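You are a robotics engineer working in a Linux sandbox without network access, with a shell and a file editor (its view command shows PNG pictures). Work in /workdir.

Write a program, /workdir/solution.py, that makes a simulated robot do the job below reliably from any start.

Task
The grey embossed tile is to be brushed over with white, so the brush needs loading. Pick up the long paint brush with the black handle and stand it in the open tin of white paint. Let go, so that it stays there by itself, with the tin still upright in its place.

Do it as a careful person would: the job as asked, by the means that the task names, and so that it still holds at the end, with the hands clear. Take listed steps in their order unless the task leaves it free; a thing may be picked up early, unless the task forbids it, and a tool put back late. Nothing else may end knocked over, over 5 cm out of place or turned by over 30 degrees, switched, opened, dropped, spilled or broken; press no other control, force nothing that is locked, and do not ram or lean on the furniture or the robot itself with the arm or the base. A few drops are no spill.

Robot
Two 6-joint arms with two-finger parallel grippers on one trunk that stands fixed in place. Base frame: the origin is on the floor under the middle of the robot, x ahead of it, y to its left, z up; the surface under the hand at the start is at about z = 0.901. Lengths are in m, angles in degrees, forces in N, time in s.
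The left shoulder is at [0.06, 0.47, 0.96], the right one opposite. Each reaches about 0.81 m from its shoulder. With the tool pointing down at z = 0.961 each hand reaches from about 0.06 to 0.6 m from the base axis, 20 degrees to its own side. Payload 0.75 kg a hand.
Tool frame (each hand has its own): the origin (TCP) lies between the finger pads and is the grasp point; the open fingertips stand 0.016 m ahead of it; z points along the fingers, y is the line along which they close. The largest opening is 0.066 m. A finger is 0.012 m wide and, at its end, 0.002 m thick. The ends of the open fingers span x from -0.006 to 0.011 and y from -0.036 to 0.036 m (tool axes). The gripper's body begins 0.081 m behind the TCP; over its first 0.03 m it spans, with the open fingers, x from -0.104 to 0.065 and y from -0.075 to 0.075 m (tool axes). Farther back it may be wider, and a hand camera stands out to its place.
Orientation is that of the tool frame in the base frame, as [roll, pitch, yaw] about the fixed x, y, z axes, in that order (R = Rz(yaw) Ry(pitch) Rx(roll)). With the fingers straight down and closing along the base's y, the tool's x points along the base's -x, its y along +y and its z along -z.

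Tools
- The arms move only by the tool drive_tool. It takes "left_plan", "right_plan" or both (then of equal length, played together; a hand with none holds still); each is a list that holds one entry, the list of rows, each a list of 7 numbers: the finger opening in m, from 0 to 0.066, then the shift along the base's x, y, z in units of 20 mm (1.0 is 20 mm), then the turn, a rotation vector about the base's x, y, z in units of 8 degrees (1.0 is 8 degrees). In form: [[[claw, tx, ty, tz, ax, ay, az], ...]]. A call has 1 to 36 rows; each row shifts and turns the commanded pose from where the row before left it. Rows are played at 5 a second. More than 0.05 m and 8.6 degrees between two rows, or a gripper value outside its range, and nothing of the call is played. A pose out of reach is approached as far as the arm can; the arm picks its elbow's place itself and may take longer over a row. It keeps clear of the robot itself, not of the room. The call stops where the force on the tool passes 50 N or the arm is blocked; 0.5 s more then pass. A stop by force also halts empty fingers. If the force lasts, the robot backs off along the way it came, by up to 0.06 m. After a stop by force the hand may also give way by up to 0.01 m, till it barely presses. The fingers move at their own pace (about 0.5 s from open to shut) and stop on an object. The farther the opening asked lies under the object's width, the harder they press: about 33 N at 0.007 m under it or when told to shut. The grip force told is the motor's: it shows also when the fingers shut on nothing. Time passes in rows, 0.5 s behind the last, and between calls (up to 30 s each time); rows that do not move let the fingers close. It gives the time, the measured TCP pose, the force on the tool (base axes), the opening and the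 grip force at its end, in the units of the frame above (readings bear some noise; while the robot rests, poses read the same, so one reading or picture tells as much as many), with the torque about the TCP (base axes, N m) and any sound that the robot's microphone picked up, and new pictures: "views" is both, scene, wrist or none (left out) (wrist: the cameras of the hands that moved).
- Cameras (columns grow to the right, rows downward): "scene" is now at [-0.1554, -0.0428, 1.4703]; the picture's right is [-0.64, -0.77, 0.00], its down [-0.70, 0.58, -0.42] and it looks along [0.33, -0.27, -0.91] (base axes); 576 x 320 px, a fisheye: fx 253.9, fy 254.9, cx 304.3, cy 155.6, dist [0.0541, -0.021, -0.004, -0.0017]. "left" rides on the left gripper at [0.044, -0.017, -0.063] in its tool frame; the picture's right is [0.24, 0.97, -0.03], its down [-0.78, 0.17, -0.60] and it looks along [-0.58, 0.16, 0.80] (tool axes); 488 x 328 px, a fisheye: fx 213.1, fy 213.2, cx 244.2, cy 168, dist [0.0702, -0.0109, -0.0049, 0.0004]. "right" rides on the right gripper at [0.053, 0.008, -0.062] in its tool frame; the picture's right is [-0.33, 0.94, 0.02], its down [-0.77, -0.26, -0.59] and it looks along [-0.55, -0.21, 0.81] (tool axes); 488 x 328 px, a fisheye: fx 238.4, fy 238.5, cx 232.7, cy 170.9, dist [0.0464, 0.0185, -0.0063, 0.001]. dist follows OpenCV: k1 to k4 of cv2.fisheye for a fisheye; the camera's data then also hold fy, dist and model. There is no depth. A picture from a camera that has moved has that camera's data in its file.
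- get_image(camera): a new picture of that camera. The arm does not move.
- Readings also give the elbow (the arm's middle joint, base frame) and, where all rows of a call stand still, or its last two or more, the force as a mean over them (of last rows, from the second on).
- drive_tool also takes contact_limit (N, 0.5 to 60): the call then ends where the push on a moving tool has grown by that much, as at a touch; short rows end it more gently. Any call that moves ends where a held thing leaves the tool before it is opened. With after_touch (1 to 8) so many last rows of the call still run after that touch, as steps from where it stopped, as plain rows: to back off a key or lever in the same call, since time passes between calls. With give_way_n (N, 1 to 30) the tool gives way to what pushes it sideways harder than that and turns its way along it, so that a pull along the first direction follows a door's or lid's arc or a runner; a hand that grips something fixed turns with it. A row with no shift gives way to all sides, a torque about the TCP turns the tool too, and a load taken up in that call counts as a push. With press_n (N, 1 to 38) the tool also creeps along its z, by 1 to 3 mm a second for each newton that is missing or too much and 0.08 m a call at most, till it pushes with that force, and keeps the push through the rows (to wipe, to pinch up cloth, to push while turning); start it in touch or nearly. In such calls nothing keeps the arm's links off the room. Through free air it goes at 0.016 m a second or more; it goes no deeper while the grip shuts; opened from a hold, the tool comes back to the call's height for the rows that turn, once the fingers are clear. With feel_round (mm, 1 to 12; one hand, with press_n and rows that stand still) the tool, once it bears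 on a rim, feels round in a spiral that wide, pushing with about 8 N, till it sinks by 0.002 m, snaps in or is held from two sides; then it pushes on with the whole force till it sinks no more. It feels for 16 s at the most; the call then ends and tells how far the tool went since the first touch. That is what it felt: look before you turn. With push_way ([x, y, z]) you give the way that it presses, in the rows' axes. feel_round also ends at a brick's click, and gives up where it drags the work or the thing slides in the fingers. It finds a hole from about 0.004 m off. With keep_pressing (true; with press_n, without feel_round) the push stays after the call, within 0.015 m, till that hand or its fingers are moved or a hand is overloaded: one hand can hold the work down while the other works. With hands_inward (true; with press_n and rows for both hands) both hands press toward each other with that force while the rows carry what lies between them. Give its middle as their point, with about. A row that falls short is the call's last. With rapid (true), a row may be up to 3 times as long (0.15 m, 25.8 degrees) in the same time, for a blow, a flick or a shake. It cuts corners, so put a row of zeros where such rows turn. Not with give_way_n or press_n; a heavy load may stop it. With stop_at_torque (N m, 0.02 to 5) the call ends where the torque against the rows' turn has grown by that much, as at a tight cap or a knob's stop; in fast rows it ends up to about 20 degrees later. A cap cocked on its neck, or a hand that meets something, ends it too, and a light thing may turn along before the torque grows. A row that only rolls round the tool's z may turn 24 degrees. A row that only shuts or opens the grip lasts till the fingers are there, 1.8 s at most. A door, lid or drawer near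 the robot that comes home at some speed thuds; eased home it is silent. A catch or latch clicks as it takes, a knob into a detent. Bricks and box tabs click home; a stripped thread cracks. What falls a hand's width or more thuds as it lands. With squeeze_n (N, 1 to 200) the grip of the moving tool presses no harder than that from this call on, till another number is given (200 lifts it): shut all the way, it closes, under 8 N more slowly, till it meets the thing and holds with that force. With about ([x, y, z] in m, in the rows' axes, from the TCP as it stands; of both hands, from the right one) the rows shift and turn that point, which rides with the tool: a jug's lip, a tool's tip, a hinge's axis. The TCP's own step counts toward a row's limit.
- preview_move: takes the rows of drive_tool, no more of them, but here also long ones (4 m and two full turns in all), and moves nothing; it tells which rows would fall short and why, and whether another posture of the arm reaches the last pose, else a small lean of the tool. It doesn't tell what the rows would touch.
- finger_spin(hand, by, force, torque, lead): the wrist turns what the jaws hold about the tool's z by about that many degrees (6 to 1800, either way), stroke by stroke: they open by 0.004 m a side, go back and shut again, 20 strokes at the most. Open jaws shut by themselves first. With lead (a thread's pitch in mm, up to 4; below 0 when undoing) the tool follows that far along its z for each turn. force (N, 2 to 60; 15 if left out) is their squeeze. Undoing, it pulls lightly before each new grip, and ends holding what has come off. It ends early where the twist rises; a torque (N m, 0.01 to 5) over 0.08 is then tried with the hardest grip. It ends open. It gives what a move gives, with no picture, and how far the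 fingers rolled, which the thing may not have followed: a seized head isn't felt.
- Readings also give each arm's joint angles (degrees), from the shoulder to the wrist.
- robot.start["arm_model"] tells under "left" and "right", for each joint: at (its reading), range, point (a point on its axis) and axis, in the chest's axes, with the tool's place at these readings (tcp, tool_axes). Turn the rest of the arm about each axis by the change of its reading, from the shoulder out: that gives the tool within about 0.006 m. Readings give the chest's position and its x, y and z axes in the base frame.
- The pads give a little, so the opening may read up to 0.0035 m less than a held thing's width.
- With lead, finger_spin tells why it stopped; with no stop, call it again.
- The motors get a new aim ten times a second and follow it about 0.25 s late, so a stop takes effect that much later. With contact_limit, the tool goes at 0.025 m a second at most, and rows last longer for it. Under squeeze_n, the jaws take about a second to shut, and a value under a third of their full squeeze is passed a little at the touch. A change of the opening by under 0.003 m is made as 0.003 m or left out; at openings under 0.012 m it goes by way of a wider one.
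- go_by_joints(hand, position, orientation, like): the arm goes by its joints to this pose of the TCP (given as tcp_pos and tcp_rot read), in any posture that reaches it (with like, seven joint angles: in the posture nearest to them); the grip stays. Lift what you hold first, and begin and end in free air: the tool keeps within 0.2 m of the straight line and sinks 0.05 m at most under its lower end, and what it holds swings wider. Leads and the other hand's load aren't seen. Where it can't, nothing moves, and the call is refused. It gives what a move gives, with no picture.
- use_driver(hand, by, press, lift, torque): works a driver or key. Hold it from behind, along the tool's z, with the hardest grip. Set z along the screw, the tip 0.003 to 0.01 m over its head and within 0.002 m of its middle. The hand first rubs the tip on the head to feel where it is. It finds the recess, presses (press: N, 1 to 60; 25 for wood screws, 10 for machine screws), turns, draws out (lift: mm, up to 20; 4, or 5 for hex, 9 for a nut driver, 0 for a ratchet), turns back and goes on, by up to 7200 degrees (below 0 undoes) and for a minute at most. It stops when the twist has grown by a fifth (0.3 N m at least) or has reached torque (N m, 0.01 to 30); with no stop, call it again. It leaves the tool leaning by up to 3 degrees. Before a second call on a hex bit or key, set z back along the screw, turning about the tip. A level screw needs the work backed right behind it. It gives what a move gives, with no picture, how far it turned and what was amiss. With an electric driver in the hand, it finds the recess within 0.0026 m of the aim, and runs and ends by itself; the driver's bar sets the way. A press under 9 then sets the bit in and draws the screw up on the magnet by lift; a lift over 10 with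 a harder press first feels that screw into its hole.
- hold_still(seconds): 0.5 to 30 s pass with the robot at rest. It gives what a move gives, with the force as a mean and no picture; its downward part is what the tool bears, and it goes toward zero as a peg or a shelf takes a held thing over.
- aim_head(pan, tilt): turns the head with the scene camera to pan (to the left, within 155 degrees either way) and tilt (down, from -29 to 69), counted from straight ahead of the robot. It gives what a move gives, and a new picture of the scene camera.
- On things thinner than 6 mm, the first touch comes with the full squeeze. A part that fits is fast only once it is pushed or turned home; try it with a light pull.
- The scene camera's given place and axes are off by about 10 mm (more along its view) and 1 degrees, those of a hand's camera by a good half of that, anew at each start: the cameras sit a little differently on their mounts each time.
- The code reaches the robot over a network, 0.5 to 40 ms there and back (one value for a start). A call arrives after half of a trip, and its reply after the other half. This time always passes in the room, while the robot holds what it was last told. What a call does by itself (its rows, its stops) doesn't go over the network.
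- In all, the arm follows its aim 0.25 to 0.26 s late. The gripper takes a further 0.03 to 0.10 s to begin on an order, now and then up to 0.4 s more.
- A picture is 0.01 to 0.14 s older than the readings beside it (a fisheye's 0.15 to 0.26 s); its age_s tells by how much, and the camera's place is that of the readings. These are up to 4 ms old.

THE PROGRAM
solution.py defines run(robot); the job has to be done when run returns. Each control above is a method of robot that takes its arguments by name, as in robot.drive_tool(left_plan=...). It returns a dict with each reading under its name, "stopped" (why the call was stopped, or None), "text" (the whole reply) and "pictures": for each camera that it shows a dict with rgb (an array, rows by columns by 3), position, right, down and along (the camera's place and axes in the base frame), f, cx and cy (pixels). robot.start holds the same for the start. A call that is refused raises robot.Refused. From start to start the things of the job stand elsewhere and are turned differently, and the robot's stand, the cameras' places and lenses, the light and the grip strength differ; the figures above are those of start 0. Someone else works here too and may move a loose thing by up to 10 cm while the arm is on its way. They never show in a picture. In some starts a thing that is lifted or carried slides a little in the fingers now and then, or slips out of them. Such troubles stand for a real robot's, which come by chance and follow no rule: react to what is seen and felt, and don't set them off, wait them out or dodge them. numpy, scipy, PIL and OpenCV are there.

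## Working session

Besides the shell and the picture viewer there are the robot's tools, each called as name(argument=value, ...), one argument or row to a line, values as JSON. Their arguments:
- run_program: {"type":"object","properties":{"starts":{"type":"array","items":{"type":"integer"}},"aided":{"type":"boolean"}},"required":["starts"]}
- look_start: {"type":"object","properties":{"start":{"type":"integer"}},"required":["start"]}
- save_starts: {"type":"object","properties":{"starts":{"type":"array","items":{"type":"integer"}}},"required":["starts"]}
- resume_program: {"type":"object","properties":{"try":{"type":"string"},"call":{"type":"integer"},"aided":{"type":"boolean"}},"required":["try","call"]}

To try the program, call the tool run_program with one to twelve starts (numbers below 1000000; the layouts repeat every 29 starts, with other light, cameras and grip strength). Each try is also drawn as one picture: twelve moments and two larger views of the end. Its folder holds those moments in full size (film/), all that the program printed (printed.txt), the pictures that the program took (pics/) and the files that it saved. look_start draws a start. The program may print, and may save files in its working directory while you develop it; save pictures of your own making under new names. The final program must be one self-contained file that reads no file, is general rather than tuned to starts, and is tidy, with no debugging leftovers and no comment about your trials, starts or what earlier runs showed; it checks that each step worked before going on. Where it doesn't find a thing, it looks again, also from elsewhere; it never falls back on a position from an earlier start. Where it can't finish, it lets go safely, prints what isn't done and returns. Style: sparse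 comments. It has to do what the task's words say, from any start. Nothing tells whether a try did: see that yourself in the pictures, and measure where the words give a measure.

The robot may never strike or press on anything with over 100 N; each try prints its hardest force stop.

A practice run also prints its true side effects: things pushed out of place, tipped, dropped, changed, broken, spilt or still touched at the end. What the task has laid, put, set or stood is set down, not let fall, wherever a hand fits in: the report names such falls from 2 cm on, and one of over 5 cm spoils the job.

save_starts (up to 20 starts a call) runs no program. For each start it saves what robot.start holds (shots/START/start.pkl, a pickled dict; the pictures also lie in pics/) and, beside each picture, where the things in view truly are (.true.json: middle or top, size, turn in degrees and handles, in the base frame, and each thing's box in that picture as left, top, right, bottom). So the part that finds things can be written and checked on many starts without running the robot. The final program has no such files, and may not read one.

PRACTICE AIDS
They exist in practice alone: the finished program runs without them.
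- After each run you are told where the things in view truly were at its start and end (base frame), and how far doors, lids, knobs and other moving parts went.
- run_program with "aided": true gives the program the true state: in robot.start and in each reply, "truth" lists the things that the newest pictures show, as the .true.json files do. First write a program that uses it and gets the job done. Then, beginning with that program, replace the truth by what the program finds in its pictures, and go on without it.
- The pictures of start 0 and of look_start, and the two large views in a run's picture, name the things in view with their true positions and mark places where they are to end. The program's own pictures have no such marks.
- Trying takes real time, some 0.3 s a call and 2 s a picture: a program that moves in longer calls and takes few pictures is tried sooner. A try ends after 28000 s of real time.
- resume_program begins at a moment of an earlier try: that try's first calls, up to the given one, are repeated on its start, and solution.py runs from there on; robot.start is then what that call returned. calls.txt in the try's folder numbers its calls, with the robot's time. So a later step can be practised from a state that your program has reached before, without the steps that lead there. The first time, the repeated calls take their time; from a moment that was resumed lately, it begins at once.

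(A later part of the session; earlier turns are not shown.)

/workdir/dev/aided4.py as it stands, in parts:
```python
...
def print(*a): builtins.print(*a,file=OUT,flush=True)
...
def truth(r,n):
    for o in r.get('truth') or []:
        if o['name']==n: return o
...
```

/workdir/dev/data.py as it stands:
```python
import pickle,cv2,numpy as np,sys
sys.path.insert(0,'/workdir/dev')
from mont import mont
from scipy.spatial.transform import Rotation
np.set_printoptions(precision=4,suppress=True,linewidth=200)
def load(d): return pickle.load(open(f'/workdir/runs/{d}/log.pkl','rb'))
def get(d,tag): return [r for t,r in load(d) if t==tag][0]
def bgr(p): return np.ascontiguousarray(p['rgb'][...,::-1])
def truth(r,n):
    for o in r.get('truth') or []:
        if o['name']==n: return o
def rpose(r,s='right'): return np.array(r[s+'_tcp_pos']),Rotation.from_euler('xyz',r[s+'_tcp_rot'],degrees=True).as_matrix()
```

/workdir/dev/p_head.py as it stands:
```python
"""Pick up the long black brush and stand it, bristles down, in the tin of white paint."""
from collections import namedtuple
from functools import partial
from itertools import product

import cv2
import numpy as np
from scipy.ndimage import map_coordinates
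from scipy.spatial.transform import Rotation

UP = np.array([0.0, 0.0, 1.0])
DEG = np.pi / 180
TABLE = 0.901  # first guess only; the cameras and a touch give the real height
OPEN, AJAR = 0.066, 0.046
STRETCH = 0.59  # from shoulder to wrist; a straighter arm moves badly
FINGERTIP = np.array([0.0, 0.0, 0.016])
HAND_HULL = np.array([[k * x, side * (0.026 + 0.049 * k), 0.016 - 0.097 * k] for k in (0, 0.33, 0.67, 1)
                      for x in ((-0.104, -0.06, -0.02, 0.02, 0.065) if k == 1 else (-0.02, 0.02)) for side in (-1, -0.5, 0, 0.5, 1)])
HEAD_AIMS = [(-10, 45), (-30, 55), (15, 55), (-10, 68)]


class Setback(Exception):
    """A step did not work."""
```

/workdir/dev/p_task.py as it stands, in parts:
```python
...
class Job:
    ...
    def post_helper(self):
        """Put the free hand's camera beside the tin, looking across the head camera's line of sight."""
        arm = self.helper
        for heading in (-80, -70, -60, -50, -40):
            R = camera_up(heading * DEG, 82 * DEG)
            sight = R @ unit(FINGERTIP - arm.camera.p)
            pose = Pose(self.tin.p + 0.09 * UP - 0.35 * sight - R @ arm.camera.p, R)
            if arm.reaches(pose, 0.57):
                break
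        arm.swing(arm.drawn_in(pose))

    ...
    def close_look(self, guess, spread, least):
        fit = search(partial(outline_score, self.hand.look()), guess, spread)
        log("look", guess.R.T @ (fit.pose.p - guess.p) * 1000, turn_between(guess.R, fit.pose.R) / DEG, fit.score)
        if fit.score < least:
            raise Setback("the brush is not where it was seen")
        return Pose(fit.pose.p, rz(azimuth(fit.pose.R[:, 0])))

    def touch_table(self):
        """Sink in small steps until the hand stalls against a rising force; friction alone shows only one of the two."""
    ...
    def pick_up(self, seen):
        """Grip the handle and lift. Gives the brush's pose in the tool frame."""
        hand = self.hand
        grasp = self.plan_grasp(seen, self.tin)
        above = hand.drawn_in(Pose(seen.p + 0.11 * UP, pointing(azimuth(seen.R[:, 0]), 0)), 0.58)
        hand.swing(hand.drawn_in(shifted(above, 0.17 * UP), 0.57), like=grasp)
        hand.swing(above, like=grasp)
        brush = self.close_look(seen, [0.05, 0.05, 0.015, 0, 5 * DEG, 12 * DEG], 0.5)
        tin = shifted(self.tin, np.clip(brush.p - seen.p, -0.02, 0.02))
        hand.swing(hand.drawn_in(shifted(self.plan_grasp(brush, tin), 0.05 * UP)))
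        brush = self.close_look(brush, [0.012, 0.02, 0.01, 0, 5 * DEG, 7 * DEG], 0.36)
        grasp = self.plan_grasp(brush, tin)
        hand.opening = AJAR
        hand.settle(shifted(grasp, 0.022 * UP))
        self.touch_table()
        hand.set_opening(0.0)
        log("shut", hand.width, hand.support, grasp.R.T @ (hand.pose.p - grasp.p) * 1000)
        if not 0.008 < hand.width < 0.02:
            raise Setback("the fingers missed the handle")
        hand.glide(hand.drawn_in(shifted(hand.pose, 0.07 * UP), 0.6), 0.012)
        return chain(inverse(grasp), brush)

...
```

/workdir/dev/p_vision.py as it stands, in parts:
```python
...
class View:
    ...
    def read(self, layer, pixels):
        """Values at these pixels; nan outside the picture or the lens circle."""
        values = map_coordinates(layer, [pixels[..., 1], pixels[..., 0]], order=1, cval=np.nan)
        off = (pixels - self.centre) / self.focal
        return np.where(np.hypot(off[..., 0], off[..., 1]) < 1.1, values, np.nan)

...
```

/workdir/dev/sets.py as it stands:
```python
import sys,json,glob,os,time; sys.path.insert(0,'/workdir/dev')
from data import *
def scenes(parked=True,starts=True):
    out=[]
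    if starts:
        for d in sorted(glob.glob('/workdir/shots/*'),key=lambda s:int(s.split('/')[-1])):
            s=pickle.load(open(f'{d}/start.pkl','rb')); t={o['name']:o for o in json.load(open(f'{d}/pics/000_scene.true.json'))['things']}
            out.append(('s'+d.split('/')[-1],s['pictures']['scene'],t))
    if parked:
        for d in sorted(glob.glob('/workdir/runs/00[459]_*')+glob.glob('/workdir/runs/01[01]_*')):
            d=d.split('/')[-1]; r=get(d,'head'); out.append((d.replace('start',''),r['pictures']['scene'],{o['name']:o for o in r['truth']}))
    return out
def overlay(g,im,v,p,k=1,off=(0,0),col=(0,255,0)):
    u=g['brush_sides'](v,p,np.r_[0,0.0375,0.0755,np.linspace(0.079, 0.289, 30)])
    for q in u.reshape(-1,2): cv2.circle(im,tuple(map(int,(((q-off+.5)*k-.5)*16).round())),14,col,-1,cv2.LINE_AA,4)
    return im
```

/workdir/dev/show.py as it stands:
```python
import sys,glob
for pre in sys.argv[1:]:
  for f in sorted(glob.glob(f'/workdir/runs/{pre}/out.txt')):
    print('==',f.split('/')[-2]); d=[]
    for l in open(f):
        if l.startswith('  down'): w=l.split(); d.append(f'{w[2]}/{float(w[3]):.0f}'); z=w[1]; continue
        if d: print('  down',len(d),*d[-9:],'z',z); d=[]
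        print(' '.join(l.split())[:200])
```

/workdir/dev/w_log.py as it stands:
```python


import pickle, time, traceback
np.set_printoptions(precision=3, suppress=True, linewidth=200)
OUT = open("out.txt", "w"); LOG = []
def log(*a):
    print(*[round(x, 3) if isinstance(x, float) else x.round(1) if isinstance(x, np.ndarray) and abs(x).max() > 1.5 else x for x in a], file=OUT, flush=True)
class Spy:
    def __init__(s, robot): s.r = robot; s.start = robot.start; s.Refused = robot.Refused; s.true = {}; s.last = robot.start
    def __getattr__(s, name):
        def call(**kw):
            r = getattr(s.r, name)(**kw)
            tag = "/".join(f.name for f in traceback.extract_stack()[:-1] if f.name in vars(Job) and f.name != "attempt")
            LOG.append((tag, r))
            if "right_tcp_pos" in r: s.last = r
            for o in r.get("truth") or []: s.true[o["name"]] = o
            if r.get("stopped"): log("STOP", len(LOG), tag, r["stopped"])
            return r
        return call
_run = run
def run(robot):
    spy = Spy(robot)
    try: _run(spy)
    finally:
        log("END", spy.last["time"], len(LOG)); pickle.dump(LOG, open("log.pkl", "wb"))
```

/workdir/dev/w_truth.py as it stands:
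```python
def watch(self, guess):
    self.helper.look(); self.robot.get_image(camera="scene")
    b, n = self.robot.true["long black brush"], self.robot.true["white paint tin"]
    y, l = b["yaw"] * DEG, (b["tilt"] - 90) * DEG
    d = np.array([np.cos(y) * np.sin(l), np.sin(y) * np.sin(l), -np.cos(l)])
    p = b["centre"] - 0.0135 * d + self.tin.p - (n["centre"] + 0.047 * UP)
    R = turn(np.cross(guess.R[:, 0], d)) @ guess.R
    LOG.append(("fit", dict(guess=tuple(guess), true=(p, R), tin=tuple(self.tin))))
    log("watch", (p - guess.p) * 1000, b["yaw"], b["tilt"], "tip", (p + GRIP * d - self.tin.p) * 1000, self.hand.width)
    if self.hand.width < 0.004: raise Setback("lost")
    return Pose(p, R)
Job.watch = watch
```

View /tmp/m.png

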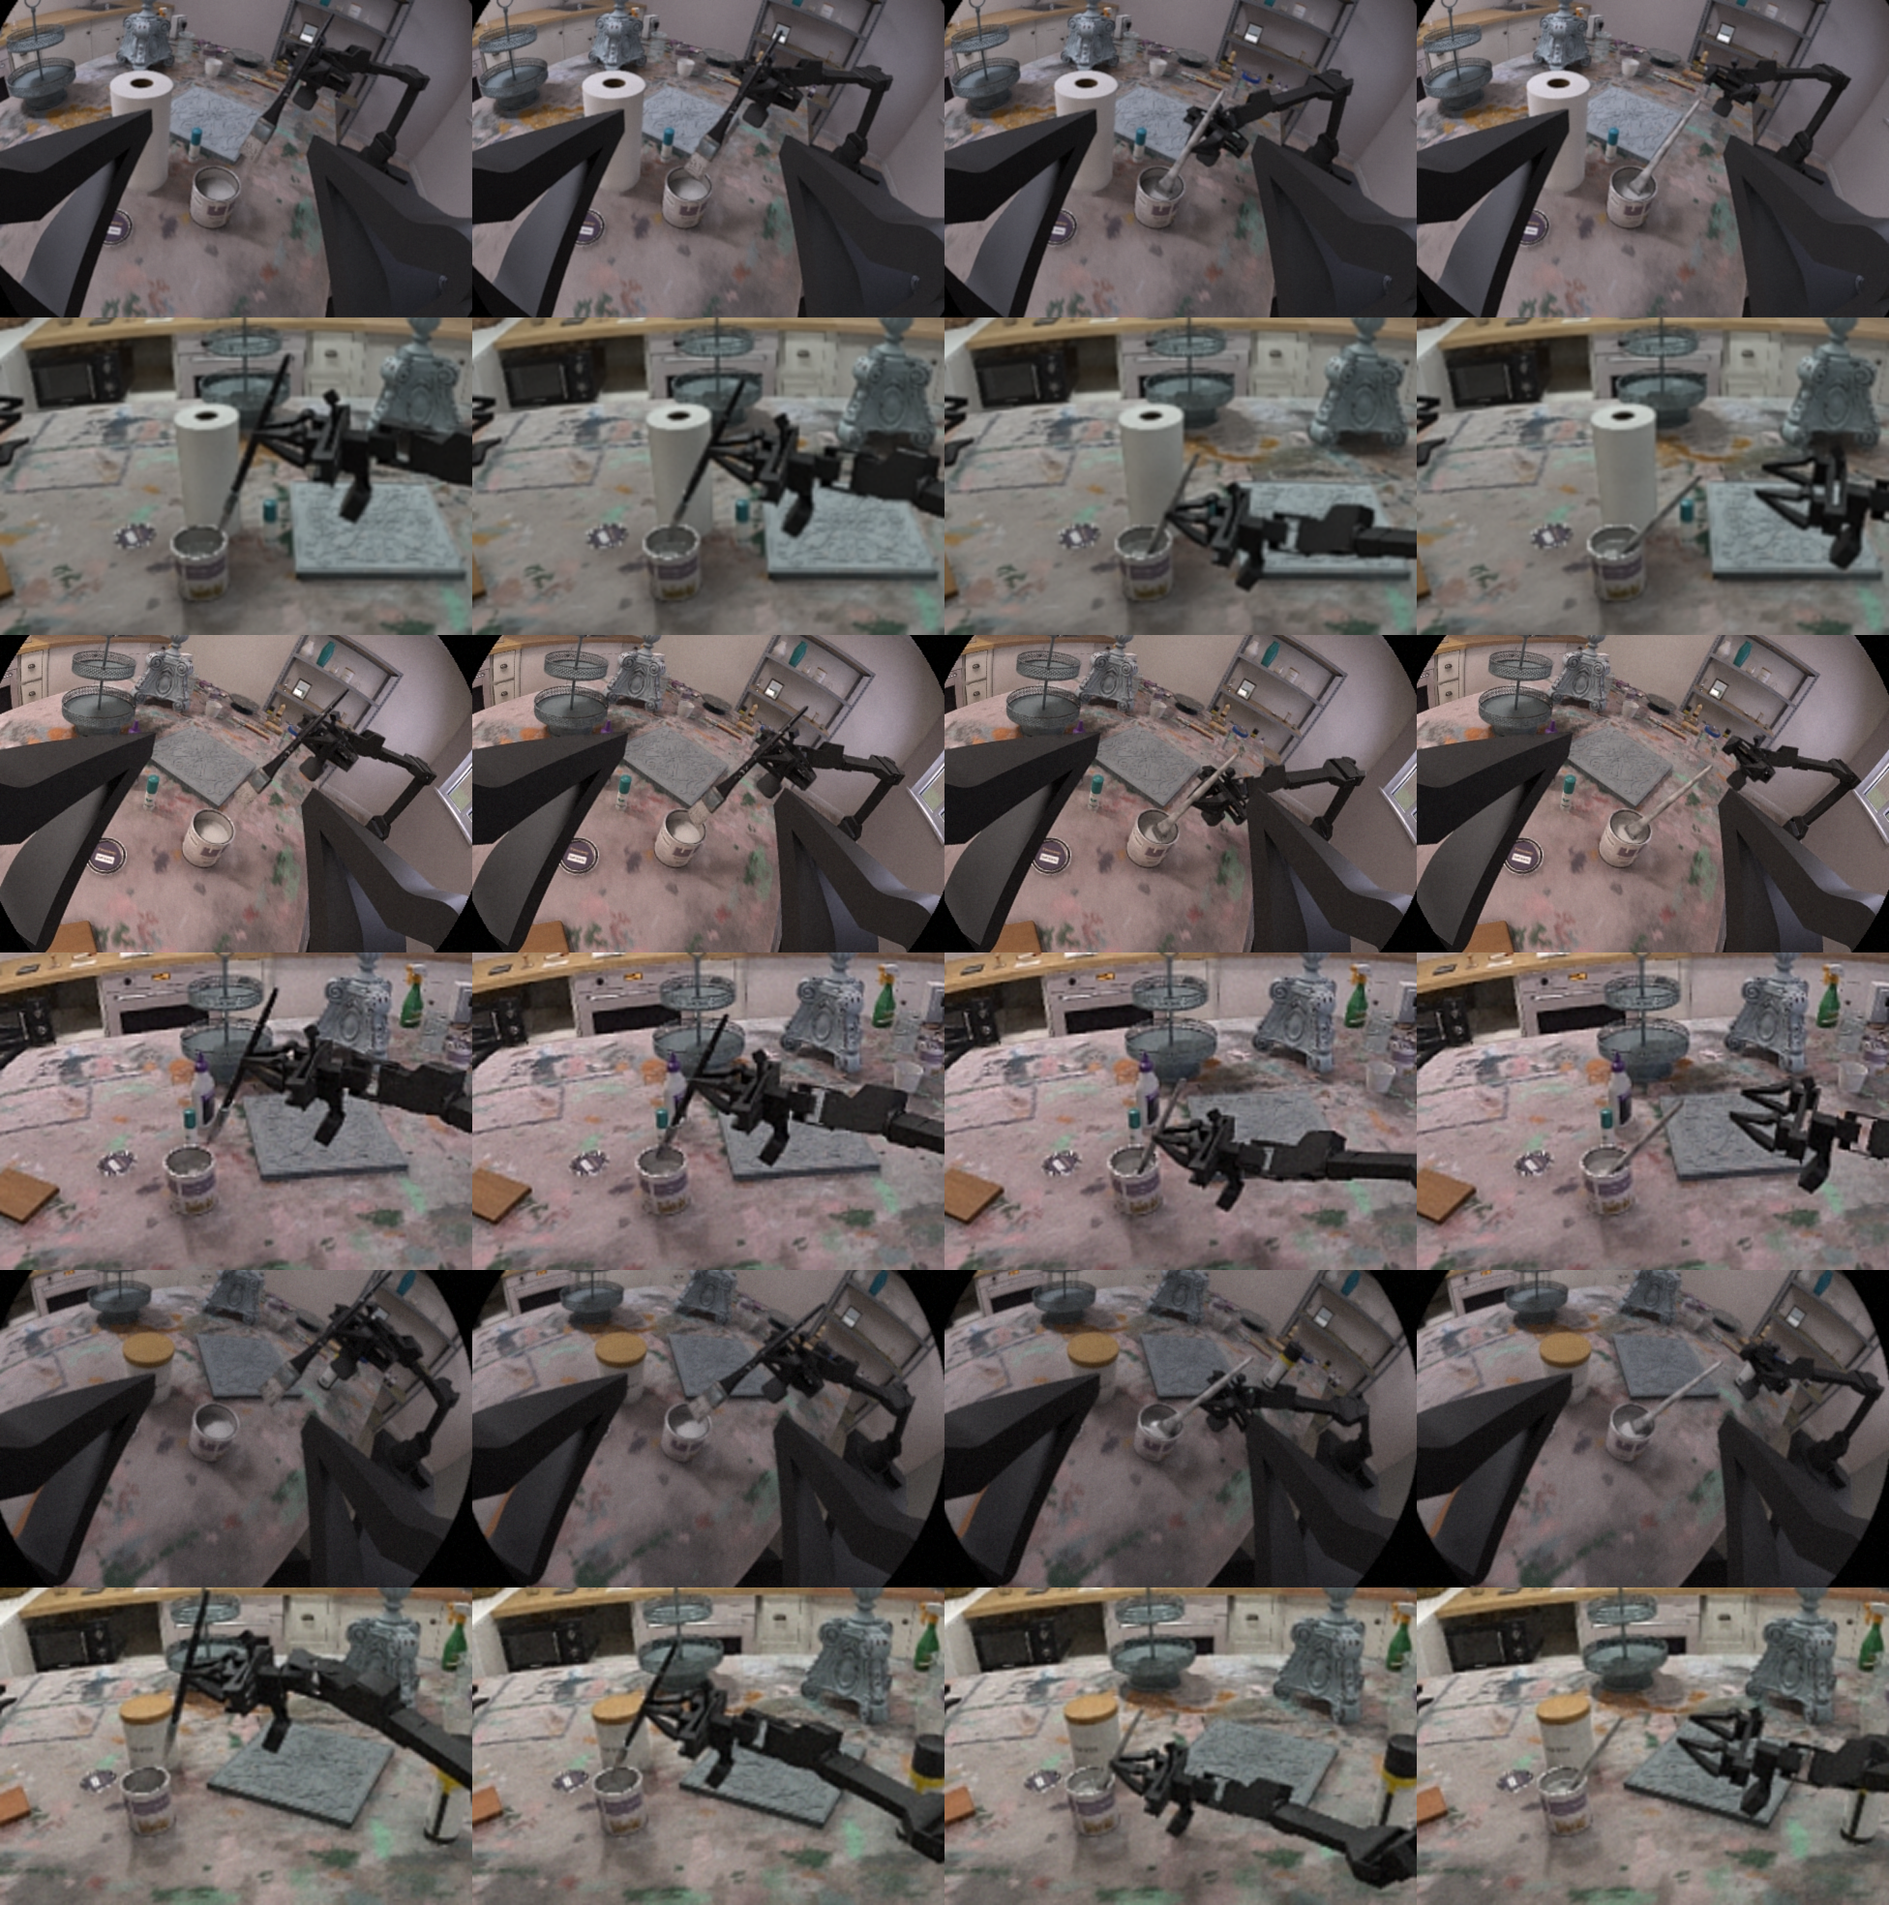

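```bash
cd /workdir && cat > /tmp/a.py <<'E'
import sys; sys.path.insert(0,'dev')
from sets import *
L=load('009_start2')
for i,(t,r) in enumerate(L):
    if 'right_tcp_pos' in r and ('touch' in t or 'touch' in L[i-1][0]) and 'touch' not in L[i+3][0]: print(i,t,r['right_tcp_pos'],r['right_tcp_rot'],r['right_ft_force'],r['right_gripper_width'],r['right_finger_force'])
    b=truth(r,'long black brush')
    if b and i<50: print(i,t,b['centre'],b['yaw'],b['tilt'],b['foot_top_z'])
E
python3 /tmp/a.py
```

```text
0 park [0.337, -0.205, 0.901] -100.0 3 [0.893, 0.91]
1 park [0.337, -0.205, 0.901] -100.0 3 [0.893, 0.91]
2 find/head_view [0.337, -0.205, 0.901] -100.0 3 [0.893, 0.91]
3 post_helper [0.337, -0.205, 0.901] -100.0 3 [0.893, 0.91]
4  [0.337, -0.205, 0.901] -100.0 3 [0.893, 0.91]
5 park [0.337, -0.205, 0.901] -100.0 3 [0.893, 0.91]
6 find/head_view [0.337, -0.205, 0.901] -100.0 3 [0.893, 0.91]
7 pick_up [0.337, -0.205, 0.901] -100.0 3 [0.893, 0.91]
8 pick_up [0.337, -0.205, 0.901] -100.0 3 [0.893, 0.91]
9 pick_up/close_look [0.337, -0.205, 0.901] -100.0 3 [0.893, 0.91]
10 pick_up [0.337, -0.205, 0.901] -100.0 3 [0.893, 0.91]
11 pick_up/close_look [0.337, -0.205, 0.901] -100.0 3 [0.893, 0.91]
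12 pick_up [0.405, -0.258, 0.901] -100.0 3 [0.893, 0.91]
13 pick_up [0.405, -0.258, 0.901] -100.0 3 [0.893, 0.91]
14 pick_up/touch_table [0.405, -0.258, 0.901] -100.0 3 [0.893, 0.91]
15 pick_up/touch_table [0.405, -0.258, 0.901] -100.0 3 [0.893, 0.91]
16 pick_up/touch_table [0.405, -0.258, 0.901] -100.0 3 [0.893, 0.91]
17 pick_up/touch_table [0.405, -0.258, 0.901] -100.0 3 [0.893, 0.91]
18 pick_up/touch_table [0.405, -0.258, 0.901] -100.0 3 [0.893, 0.91]
19 pick_up/touch_table [0.405, -0.258, 0.901] -100.0 3 [0.893, 0.91]
20 pick_up/touch_table [0.3456, -0.189, 0.9163] [179.9, 24.9, 75.3] [3.0, 4.0, 5.3] 0.046 0.1
20 pick_up/touch_table [0.405, -0.258, 0.901] -100.0 3 [0.893, 0.91]
21 pick_up/touch_table [0.346, -0.1891, 0.9138] [179.9, 24.9, 75.4] [2.9, 3.5, 6.1] 0.046 0.0
21 pick_up/touch_table [0.405, -0.258, 0.901] -100.0 3 [0.893, 0.91]
22 pick_up/touch_table [0.346, -0.1891, 0.9133] [179.8, 24.9, 75.3] [4.2, 5.5, 10.2] 0.046 0.0
22 pick_up/touch_table [0.405, -0.258, 0.901] -100.0 3 [0.893, 0.91]
23 pick_up [0.3436, -0.1877, 0.9132] [-179.7, 24.9, 75.8] [-1.4, 2.5, 10.2] 0.0 24.2
23 pick_up [0.405, -0.258, 0.901] -100.0 3 [0.893, 0.91]
24  [0.405, -0.258, 0.901] -100.0 3 [0.893, 0.91]
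25 raise_hand [0.405, -0.258, 0.901] -100.0 3 [0.893, 0.91]
26 raise_hand [0.405, -0.258, 0.901] -100.0 3 [0.893, 0.91]
27 park [0.405, -0.258, 0.901] -100.0 3 [0.893, 0.91]
28 find/head_view [0.405, -0.258, 0.901] -100.0 3 [0.893, 0.91]
29 pick_up [0.405, -0.258, 0.901] -100.0 3 [0.893, 0.91]
30 pick_up [0.405, -0.258, 0.901] -100.0 3 [0.893, 0.91]
31 pick_up/close_look [0.405, -0.258, 0.901] -100.0 3 [0.893, 0.91]
32 pick_up [0.405, -0.258, 0.901] -100.0 3 [0.893, 0.91]
33 pick_up/close_look [0.405, -0.258, 0.901] -100.0 3 [0.893, 0.91]
34 pick_up [0.405, -0.258, 0.901] -100.0 3 [0.893, 0.91]
35 pick_up/touch_table [0.405, -0.258, 0.901] -100.0 3 [0.893, 0.91]
36 pick_up/touch_table [0.405, -0.258, 0.901] -100.0 3 [0.893, 0.91]
37 pick_up/touch_table [0.405, -0.258, 0.901] -100.0 3 [0.893, 0.91]
38 pick_up/touch_table [0.405, -0.258, 0.901] -100.0 3 [0.893, 0.91]
39 pick_up/touch_table [0.405, -0.258, 0.901] -100.0 3 [0.893, 0.91]
40 pick_up/touch_table [0.405, -0.258, 0.901] -100.0 3 [0.893, 0.91]
41 pick_up/touch_table [0.405, -0.258, 0.901] -100.0 3 [0.893, 0.91]
42 pick_up/touch_table [0.405, -0.258, 0.901] -100.0 3 [0.893, 0.91]
43 pick_up/touch_table [0.415, -0.2392, 0.9147] [179.7, 24.7, 75.9] [3.6, 2.8, 6.3] 0.0458 0.1
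43 pick_up/touch_table [0.405, -0.258, 0.901] -100.0 3 [0.893, 0.91]
44 pick_up/touch_table [0.4152, -0.239, 0.9131] [179.7, 24.7, 75.9] [5.8, 4.2, 10.4] 0.0458 0.0
44 pick_up/touch_table [0.405, -0.258, 0.901] -100.0 3 [0.893, 0.91]
45 pick_up/touch_table [0.4154, -0.2391, 0.913] [179.6, 24.6, 75.9] [12.8, 11.7, 19.0] 0.0459 0.4
45 pick_up/touch_table [0.405, -0.258, 0.901] -100.0 3 [0.893, 0.91]
46 pick_up [0.4105, -0.2369, 0.9127] [-179.9, 24.7, 76.7] [-6.4, 0.1, 14.5] 0.0127 33.2
46 pick_up [0.407, -0.258, 0.901] -100.0 4 [0.892, 0.91]
47 pick_up [0.408, -0.261, 0.945] -101.0 3 [0.931, 0.958]
48 raise_hand [0.412, -0.259, 1.05] -102.0 3 [1.038, 1.061]
49 raise_hand [0.373, -0.293, 1.114] -102.0 3 [1.103, 1.125]
```

```bash
cd /workdir && python3 - <<'E'
s=open('dev/p_task.py').read()
s=s.replace("self.tin.p + 0.09 * UP - 0.35 * sight","self.tin.p + [-0.015, 0, 0.075] - 0.35 * sight")
s=s.replace('''        self.touch_table()
        hand.set''','''        self.close_look(brush, [0.015, 0.012, 0.01, 0, 5 * DEG, 5 * DEG], 0.3)
        self.touch_table()
        hand.set''')
open('dev/p_task.py','w').write(s)
E
cat dev/p_head.py dev/p_vision.py dev/p_arm.py dev/p_task.py dev/w_log.py dev/w_truth.py > solution.py
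```

```text
(no output)
```

run_program(
  starts=[30,33,35,37,39,41,46,48,52,54,55,57],
  aided=true,
)

```text
start 30: the program ran to its end; ended at 66 s after 52 calls; force stops 0; side effects: none; picture: runs/010_start30/film.png
truly, at the start (base frame, m): long black brush middle [0.345, -0.261, 0.916], turned 106.0 degrees; white paint tin middle [0.571, -0.104, 0.955], turned -97.0 degrees; two-tier stand middle [1.229, -0.385, 1.058], turned 158.0 degrees; pillar candle middle [0.686, 0.512, 0.964], turned -52.0 degrees
truly, at the end (base frame, m): long black brush middle [0.544, -0.148, 1.03], turned 58.0 degrees; white paint tin middle [0.571, -0.105, 0.955], turned -97.0 degrees; two-tier stand middle [1.229, -0.385, 1.058], turned 158.0 degrees; embossed tin tile middle [0.69, -0.429, 0.919], turned -36.0 degrees; glue bottle middle [0.757, -0.141, 0.996], turned -127.0 degrees; white paint lid middle [0.737, 0.017, 0.91], turned -97.0 degrees; wooden plaque middle [0.662, 0.302, 0.917], turned -101.0 degrees

start 33: the program ran to its end; ended at 67 s after 52 calls; force stops 0; side effects: none; picture: runs/010_start33/film.png
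truly, at the start (base frame, m): long black brush middle [0.307, -0.247, 0.899], turned 86.0 degrees; white paint tin middle [0.522, -0.067, 0.938], turned -92.0 degrees; two-tier stand middle [1.067, -0.249, 1.041], turned 58.0 degrees; pillar candle middle [0.554, 0.512, 0.953], turned -90.0 degrees; wooden plaque middle [0.594, 0.315, 0.9], turned -42.0 degrees
truly, at the end (base frame, m): long black brush middle [0.501, -0.116, 1.014], turned 66.0 degrees; white paint tin middle [0.522, -0.067, 0.938], turned -92.0 degrees; two-tier stand middle [1.067, -0.249, 1.041], turned 58.0 degrees; glue bottle middle [0.672, -0.152, 0.979], turned -127.0 degrees; embossed tin tile middle [0.686, -0.382, 0.902], turned -74.0 degrees; white paint lid middle [0.677, 0.067, 0.893], turned -92.0 degrees; wooden plaque middle [0.594, 0.315, 0.9], turned -42.0 degrees; lid middle [0.823, -0.082, 1.017], turned -4.0 degrees

start 35: the program ran to its end; ended at 114 s after 80 calls; force stops 0; side effects: none; picture: runs/010_start35/film.png
truly, at the start (base frame, m): long black brush middle [0.425, -0.266, 0.902], turned -52.0 degrees; white paint tin middle [0.569, 0.041, 0.941], turned -86.0 degrees; two-tier stand middle [1.158, 0.033, 1.044], turned -94.0 degrees; pillar candle middle [0.569, 0.646, 0.954], turned -35.0 degrees; wooden plaque middle [0.581, 0.416, 0.903], turned -83.0 degrees; lid middle [0.458, -0.58, 1.02], turned 13.0 degrees
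truly, at the end (base frame, m): long black brush middle [0.551, -0.009, 1.018], turned 69.0 degrees; white paint tin middle [0.569, 0.041, 0.941], turned -86.0 degrees; two-tier stand middle [1.158, 0.033, 1.044], turned -94.0 degrees; wooden plaque middle [0.581, 0.416, 0.903], turned -83.0 degrees; white paint lid middle [0.71, 0.19, 0.896], turned -86.0 degrees; embossed tin tile middle [0.762, -0.267, 0.905], turned -54.0 degrees; glue bottle middle [0.732, 0.033, 0.982], turned -68.0 degrees; lid middle [0.458, -0.58, 1.02], turned 13.0 degrees; stoneware jar middle [0.458, -0.58, 0.955], turned 13.0 degrees

start 37: the program ran to its end; ended at 64 s after 52 calls; force stops 0; side effects: none; picture: runs/010_start37/film.png
truly, at the start (base frame, m): long black brush middle [0.442, -0.145, 0.903], turned -106.0 degrees; white paint tin middle [0.588, 0.015, 0.943], turned -85.0 degrees; two-tier stand middle [1.254, -0.162, 1.046], turned -89.0 degrees; pillar candle middle [0.588, 0.55, 0.955], turned -54.0 degrees
truly, at the end (base frame, m): long black brush middle [0.563, -0.033, 1.021], turned 63.0 degrees; white paint tin middle [0.588, 0.015, 0.943], turned -85.0 degrees; two-tier stand middle [1.254, -0.162, 1.046], turned -89.0 degrees; glue stick middle [0.619, 0.216, 0.944], turned 78.0 degrees; glue bottle middle [0.759, -0.022, 0.983], turned 179.0 degrees; embossed tin tile middle [0.765, -0.293, 0.907], turned -29.0 degrees; white paint lid middle [0.726, 0.167, 0.898], turned -85.0 degrees; bookend middle [0.539, -0.514, 0.978], turned 180.0 degrees; wooden plaque middle [0.678, 0.422, 0.905], turned -68.0 degrees; pillar candle middle [0.588, 0.55, 0.955], turned -54.0 degrees

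start 39: the program ran to its end; ended at 204 s after 131 calls; force stops 0; side effects: brush was dragged, not carried; picture: runs/010_start39/film.png
truly, at the start (base frame, m): long black brush middle [0.449, -0.051, 0.898], turned 134.0 degrees; white paint tin middle [0.576, 0.028, 0.937], turned -85.0 degrees; two-tier stand middle [1.193, 0.039, 1.04], turned 64.0 degrees; glue stick middle [0.611, 0.243, 0.939], turned 51.0 degrees
truly, at the end (base frame, m): long black brush middle [0.518, -0.009, 0.898], turned 148.0 degrees; white paint tin middle [0.576, 0.028, 0.937], turned -85.0 degrees; two-tier stand middle [1.193, 0.039, 1.04], turned 64.0 degrees; glue stick middle [0.611, 0.243, 0.939], turned 51.0 degrees; wooden plaque middle [0.685, 0.407, 0.899], turned -71.0 degrees; white paint lid middle [0.712, 0.181, 0.892], turned -85.0 degrees

start 41: the program ran to its end; ended at 65 s after 49 calls; force stops 0; side effects: none; picture: runs/010_start41/film.png
truly, at the start (base frame, m): long black brush middle [0.371, -0.225, 0.901], turned 132.0 degrees; white paint tin middle [0.558, 0.038, 0.94], turned -84.0 degrees; two-tier stand middle [1.129, -0.053, 1.043], turned -172.0 degrees; lid middle [0.547, -0.428, 1.083], turned 9.0 degrees; pillar candle middle [0.574, 0.614, 0.956], turned -31.0 degrees; furniture polish can middle [0.547, -0.428, 0.991], turned 9.0 degrees; wooden plaque middle [0.566, 0.389, 0.902], turned -113.0 degrees
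truly, at the end (base frame, m): long black brush middle [0.535, -0.021, 1.023], turned 69.0 degrees; white paint tin middle [0.557, 0.038, 0.94], turned -83.0 degrees; two-tier stand middle [1.129, -0.053, 1.043], turned -172.0 degrees; lid middle [0.547, -0.428, 1.083], turned 9.0 degrees; furniture polish can middle [0.547, -0.428, 0.991], turned 9.0 degrees; kitchen roll middle [0.73, 0.052, 1.008], turned -109.0 degrees; wooden plaque middle [0.566, 0.389, 0.902], turned -113.0 degrees; white paint lid middle [0.692, 0.193, 0.895], turned -84.0 degrees; embossed tin tile middle [0.765, -0.25, 0.904], turned -94.0 degrees; lid middle [0.897, 0.034, 1.066], turned 178.0 degrees

start 46: the program ran to its end; ended at 73 s after 55 calls; force stops 0; side effects: none; picture: runs/010_start46/film.png
truly, at the start (base frame, m): long black brush middle [0.431, -0.085, 0.905], turned 107.0 degrees; white paint tin middle [0.557, 0.019, 0.945], turned -85.0 degrees; two-tier stand middle [1.23, -0.105, 1.048], turned 72.0 degrees; lid middle [0.676, -0.06, 1.07], turned 69.0 degrees
truly, at the end (base frame, m): long black brush middle [0.541, -0.035, 1.023], turned 73.0 degrees; white paint tin middle [0.557, 0.019, 0.945], turned -85.0 degrees; two-tier stand middle [1.23, -0.105, 1.048], turned 72.0 degrees; lid middle [0.676, -0.06, 1.07], turned 69.0 degrees; spray can middle [0.676, -0.06, 0.987], turned 69.0 degrees; embossed tin tile middle [0.754, -0.288, 0.909], turned -96.0 degrees; wooden plaque middle [0.627, 0.36, 0.907], turned -64.0 degrees; white paint lid middle [0.695, 0.171, 0.899], turned -85.0 degrees; kitchen roll middle [0.78, 0.054, 1.013], turned 63.0 degrees

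start 48: the program ran to its end; ended at 61 s after 49 calls; force stops 0; side effects: none; picture: runs/010_start48/film.png
truly, at the start (base frame, m): long black brush middle [0.379, -0.193, 0.904], turned -56.0 degrees; white paint tin middle [0.587, -0.047, 0.944], turned -94.0 degrees; two-tier stand middle [1.229, -0.272, 1.047], turned -143.0 degrees; pillar candle middle [0.628, 0.55, 0.961], turned -85.0 degrees
truly, at the end (base frame, m): long black brush middle [0.558, -0.096, 1.023], turned 59.0 degrees; white paint tin middle [0.587, -0.047, 0.944], turned -94.0 degrees; two-tier stand middle [1.229, -0.272, 1.047], turned -143.0 degrees; embossed tin tile middle [0.736, -0.367, 0.908], turned -32.0 degrees; wooden plaque middle [0.642, 0.33, 0.906], turned -130.0 degrees; glue bottle middle [0.802, -0.144, 0.984], turned -104.0 degrees; white paint lid middle [0.747, 0.082, 0.899], turned -94.0 degrees

start 52: the program ran to its end; ended at 110 s after 87 calls; force stops 0; side effects: none; picture: runs/010_start52/film.png
truly, at the start (base frame, m): long black brush middle [0.375, -0.278, 0.909], turned 9.0 degrees; white paint tin middle [0.559, -0.057, 0.948], turned -94.0 degrees; two-tier stand middle [1.22, -0.222, 1.051], turned -22.0 degrees; glue stick middle [0.469, -0.469, 0.95], turned -38.0 degrees; pillar candle middle [0.637, 0.536, 0.965], turned -75.0 degrees
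truly, at the end (base frame, m): long black brush middle [0.527, -0.098, 1.024], turned 54.0 degrees; white paint tin middle [0.559, -0.057, 0.948], turned -94.0 degrees; two-tier stand middle [1.22, -0.222, 1.051], turned -22.0 degrees; glue stick middle [0.469, -0.469, 0.95], turned -38.0 degrees; lid middle [0.691, -0.032, 1.091], turned -174.0 degrees; furniture polish can middle [0.691, -0.032, 0.999], turned -174.0 degrees; embossed tin tile middle [0.701, -0.395, 0.912], turned -43.0 degrees; white paint lid middle [0.718, 0.073, 0.903], turned -94.0 degrees; wooden plaque middle [0.697, 0.324, 0.91], turned -145.0 degrees

start 54: the program ran to its end; ended at 68 s after 54 calls; force stops 0; side effects: none; picture: runs/010_start54/film.png
truly, at the start (base frame, m): long black brush middle [0.455, -0.15, 0.914], turned 98.0 degrees; white paint tin middle [0.56, -0.096, 0.954], turned -93.0 degrees; two-tier stand middle [1.232, -0.298, 1.057], turned -77.0 degrees; pillar candle middle [0.692, 0.467, 0.968], turned -120.0 degrees
truly, at the end (base frame, m): long black brush middle [0.529, -0.142, 1.033], turned 58.0 degrees; white paint tin middle [0.56, -0.095, 0.954], turned -93.0 degrees; two-tier stand middle [1.232, -0.298, 1.057], turned -77.0 degrees; embossed tin tile middle [0.704, -0.405, 0.918], turned -128.0 degrees; glue bottle middle [0.769, -0.164, 0.994], turned 116.0 degrees; wooden plaque middle [0.643, 0.283, 0.916], turned -54.0 degrees; white paint lid middle [0.718, 0.035, 0.909], turned -93.0 degrees

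start 55: the program ran to its end; ended at 61 s after 50 calls; force stops 0; side effects: none; picture: runs/010_start55/film.png
truly, at the start (base frame, m): long black brush middle [0.466, -0.152, 0.91], turned -92.0 degrees; white paint tin middle [0.564, -0.078, 0.949], turned -92.0 degrees; two-tier stand middle [1.255, -0.309, 1.052], turned 173.0 degrees; pillar candle middle [0.611, 0.531, 0.958], turned -59.0 degrees
truly, at the end (base frame, m): long black brush middle [0.545, -0.126, 1.024], turned 67.0 degrees; white paint tin middle [0.563, -0.079, 0.949], turned -92.0 degrees; two-tier stand middle [1.255, -0.309, 1.052], turned 173.0 degrees; lid middle [0.72, -0.124, 1.092], turned -163.0 degrees; furniture polish can middle [0.72, -0.124, 1.0], turned -163.0 degrees; embossed tin tile middle [0.723, -0.403, 0.913], turned -105.0 degrees; white paint lid middle [0.719, 0.056, 0.904], turned -92.0 degrees; wooden plaque middle [0.701, 0.357, 0.911], turned -71.0 degrees

start 57: the program ran to its end; ended at 79 s after 62 calls; force stops 0; side effects: none; picture: runs/010_start57/film.png
truly, at the start (base frame, m): long black brush middle [0.378, -0.327, 0.907], turned -53.0 degrees; white paint tin middle [0.526, 0.017, 0.947], turned -89.0 degrees; two-tier stand middle [1.144, -0.137, 1.05], turned 129.0 degrees; pillar candle middle [0.532, 0.604, 0.958], turned -122.0 degrees; glue bottle middle [0.502, -0.605, 0.987], turned -124.0 degrees; wooden plaque middle [0.631, 0.373, 0.909], turned -54.0 degrees
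truly, at the end (base frame, m): long black brush middle [0.506, -0.033, 1.024], turned 68.0 degrees; white paint tin middle [0.526, 0.017, 0.947], turned -89.0 degrees; two-tier stand middle [1.144, -0.137, 1.05], turned 129.0 degrees; embossed tin tile middle [0.7, -0.291, 0.911], turned -139.0 degrees; white paint lid middle [0.674, 0.159, 0.902], turned -89.0 degrees; wooden plaque middle [0.631, 0.373, 0.909], turned -54.0 degrees
```

```bash
cd /workdir && python3 dev/show.py 010_start39; python3 dev/show.py '010_start3[0357]' '010_start[45]*' | awk '/^==/{n=0} /^watch/{n++; if(n>1&&n<6) next} /^grasp 0 25 0 0/{next} /^look/{printf "L%s ", $NF; next} {print}' | sed 's/^  down [0-9]* \([^ ]* \)\{5\}/ dn /'
```

```text
== 010_start39
grasp 0 25 -7 0 0.034
look [-18.9 4.7 -0.9] [-1.455 -1.405 -0.032] 0.772
grasp 0 25 -7 0 0.034
look [ 2.5 -5.8 -5. ] [1.8 1.8 1.9] 0.733
grasp 0 25 -7 0 0.027
look [-14.8 6.1 -9.7] [3.4 3.5 5. ] 0.072
SETBACK the brush is not where it was seen
grasp -0.012 20 -24 -8 0.015
look [-14.7 -5.1 -14.9] [0.891 0.764 0.553] 0.573
grasp -0.03 25 -24 0 0.022
look [-3.6 -1. 8.9] [1.9 1.7 1. ] 0.684
grasp -0.012 20 -24 -8 0.015
look [-1.8 0.7 -1.6] [ 1.5 1.4 -0.6] 0.723
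  down 11 3.5/1 1.8/0 4.2/-0 1.0/-0 0.9/1 -0.1/4 0.0/5 -0.1/6 0.0/8 z 0.919
shut 0.0 3.9 [-5. -2.2 -6.5]
SETBACK the fingers missed the handle
grasp -0.055 25 -34 0 0.024
look [-18.2 -1.1 -15. ] [-3.3 -3.7 -4.6] 0.643
grasp -0.055 25 -24 -8 0.032
look [-1.4 -0. 10. ] [1.3 1.3 4.9] 0.675
grasp -0.055 25 -34 0 0.025
look [-0.022 1.049 0.698] [1.137 1.275 0.075] 0.614
  down 8 0.0/0 -0.2/2 1.2/4 2.0/5 1.1/6 3.4/4 1.0/7 0.1/11 z 0.923
shut 0.0 4.6 [ 0.1 -4.5 -4.6]
SETBACK the fingers missed the handle
grasp -0.055 20 -34 -8 0.019
look [-16.3 12.1 -2.6] [-2.9 -4.1 -4.4] 0.721
grasp -0.055 20 -34 0 0.02
look [ 1.3 -7.8 -2.2] [0.9 1. 5.3] 0.681
grasp -0.055 10 -34 -8 0.016
look [ 0.5 0.683 -1.108] [ 0.889 1.28 -0.353] 0.661
  down 13 1.3/0 4.7/0 0.2/0 3.0/-0 1.8/1 0.2/4 0.0/5 -0.1/6 0.0/8 z 0.919
shut 0.0 2.7 [-0.4 -2.6 -4.7]
SETBACK the fingers missed the handle
grasp -0.055 10 -34 -8 0.017
look [-15.5 12.5 -3.2] [-1.8 -2.8 -3.4] 0.73
grasp -0.055 25 -34 -8 0.017
look [-1. -5.8 -0.5] [0.6 0.8 4. ] 0.674
grasp -0.055 10 -34 -8 0.015
look [ 1.7 -0.3 -3.3] [ 0.673 1.06 -0.451] 0.638
  down 12 2.8/1 1.1/2 1.3/1 3.0/1 0.2/3 0.0/5 0.0/6 0.0/7 -0.1/8 z 0.919
shut 0.0 -0.5 [-1.1 -2.2 -5.5]
SETBACK the fingers missed the handle
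SETBACK the brush is out of reach
END 203.5 131
== 010_start30
L0.72 L0.665 L0.652   down 7 2.0/6 3.2/7 2.9/7 3.6/7 3.0/7 2.6/7 0.5/14 z 0.93
shut 0.013 10.4 [-1.5 0.8 -2.1]
watch [ -0.9 8.9 -17.3] 57.0 110 tip [-30.1 -41.6 51.2] 0.013
watch [-0.9 -0. 0.1] 58.0 114 tip [ 9.1 17.8 -87. ] 0.013
END 65.9 58
== 010_start33
L0.741 L0.67 L0.66   down 7 1.9/7 2.8/8 3.0/7 3.7/9 2.4/8 1.4/15 0.1/20 z 0.91
shut 0.014 15.1 [-2.6 -5.6 -3.6]
watch [-6.2 -3. 25.2] 66.0 113 tip [-39. -43.4 98. ] 0.014
watch [ 1.2 -0.4 -0.2] 66.0 114 tip [ 8.9 16.7 -88. ] 0.014
END 66.5 58
== 010_start35
L0.486 SETBACK the brush is not where it was seen
L0.482 SETBACK the brush is not where it was seen
L0.488 SETBACK the brush is not where it was seen
L0.478 SETBACK the brush is not where it was seen
L0.502 L0.418 L0.403   down 5 2.3/6 3.1/6 3.9/6 1.7/7 0.2/13 z 0.916
shut 0.011 12.9 [-5.1 1.6 -7.9]
watch [ -0.7 7.9 -22.5] 75.0 112 tip [-30. -38.7 43. ] 0.011
watch [ 0.5 0.1 -0.3] 71.0 114 tip [ 9.1 16.6 -88. ] 0.011
END 114.3 86
== 010_start37
grasp 0 20 7 0 0.039
L0.728 grasp 0 25 7 0 0.059
L0.633 grasp 0 20 7 0 0.055
L0.566   down 5 3.4/4 1.8/5 2.9/4 2.5/8 0.1/13 z 0.92
shut 0.014 4.6 [-0.5 -2.7 -6.6]
watch [-29.2 -5.1 18.3] 53.0 105 tip [-44.5 -63.1 72.4] 0.014
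watch [-1. -0.1 -0.9] 58.0 114 tip [ 8.1 17.8 -88. ] 0.014
END 63.5 58
== 010_start41
L0.757 L0.759 L0.66   down 6 3.9/6 3.0/6 2.4/7 3.6/6 3.3/6 0.4/12 z 0.902
shut 0.013 6.5 [-1.3 0.1 -6.4]
watch [-3.5 -7.2 24.4] 70.0 122 tip [-18.8 -34. 100.5] 0.013
watch [2.4 0.1 1.4] 73.0 114 tip [ 10.2 16.2 -87. ] 0.013
END 65.5 55
== 010_start46
L0.723 L0.553 L0.599   down 10 2.0/2 1.6/1 1.5/1 1.6/3 1.6/2 2.1/2 2.0/3 1.6/4 0.5/8 z 0.918
shut 0.014 0.2 [-2. 1.3 -5.6]
watch [-30.7 1.6 15.1] 68.0 111 tip [-55.6 -48. 80.1] 0.014
watch [-0.611 -0.435 -0.1 ] 69.0 114 tip [ 5.1 17.9 -88. ] 0.014
END 73.2 61
== 010_start48
L0.643 L0.717 L0.67   down 5 2.6/6 3.5/5 2.1/6 1.7/11 0.0/17 z 0.916
shut 0.013 13.9 [ -3.1 -1.6 -11.1]
watch [ 0.4 -2.9 6.4] 58.0 115 tip [-17.6 -48.2 71. ] 0.013
watch [-0.433 -0.433 0.406] 59.0 114 tip [ 9.3 18.4 -86. ] 0.014
END 61.2 55
== 010_start52
L0.776 L0.079 SETBACK the brush is not where it was seen
L0.759 L0.673 L0.659   down 7 2.1/6 2.1/6 2.3/8 2.8/7 2.8/7 3.3/8 0.5/13 z 0.917
shut 0.014 14.9 [-5.4 -1.6 -7.1]
STOP 36 raise_hand stopped in row 5 (right hand): the held thing left the tool; the commanded pose is now the measured one
SETBACK stopped in row 5 (right hand): the held thing left the tool; the commanded pose is now the measured one
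L0.775 L0.654 L0.653   down 10 0.5/3 1.6/3 1.0/4 0.8/5 1.0/6 2.7/7 3.1/7 1.9/9 0.2/16 z 0.918
shut 0.014 9.5 [-5.7 -3.6 -7.8]
watch [18.3 17. 3.4] 55.0 117 tip [ 5.6 -20.3 70.2] 0.014
watch [-1.421 0.846 -0.4 ] 56.0 114 tip [ 6.9 18.7 -88. ] 0.014
END 110.0 93
== 010_start54
L0.681 L0.525 L0.517   down 9 0.7/1 2.0/3 1.7/3 2.6/2 1.2/2 1.3/3 1.9/4 0.5/6 0.1/11 z 0.921
shut 0.013 7.0 [-4.9 1.5 -5. ]
watch [ -0.3 -13.3 4.5] 62.0 115 tip [-26.3 -53.1 78. ] 0.013
watch [ 0.895 -1.189 -0.394] 61.0 114 tip [ 10.5 17.4 -86. ] 0.013
END 68.2 60
== 010_start55
grasp 0 25 14 8 0.016
L0.755 grasp 0 25 14 8 0.017
L0.688 grasp 0 25 14 8 0.016
L0.616   down 7 3.1/8 3.0/6 3.3/6 3.2/7 2.1/6 2.9/7 0.0/16 z 0.928
shut 0.013 15.4 [ 1. 0.3 -3.4]
watch [11.3 9.6 -5.2] 69.0 112 tip [ -0.6 -44.5 56. ] 0.013
watch [ 0.3 -0.7 -0.8] 68.0 114 tip [ 10. 16.5 -89. ] 0.013
END 61.3 56
== 010_start57
L0.604 L0.685 L0.145 SETBACK the brush is not where it was seen
L0.695 L0.731 L0.636   down 4 2.6/6 2.7/6 2.2/7 0.1/13 z 0.918
shut 0.013 12.2 [ -6.5 -0.9 -11.8]
watch [ -2.5 -16.6 4.4] 67.0 111 tip [-18.8 -63.3 52.1] 0.013
watch [-0.1 -0.1 0.2] 68.0 114 tip [ 9. 17.5 -85. ] 0.014
END 78.5 68
```

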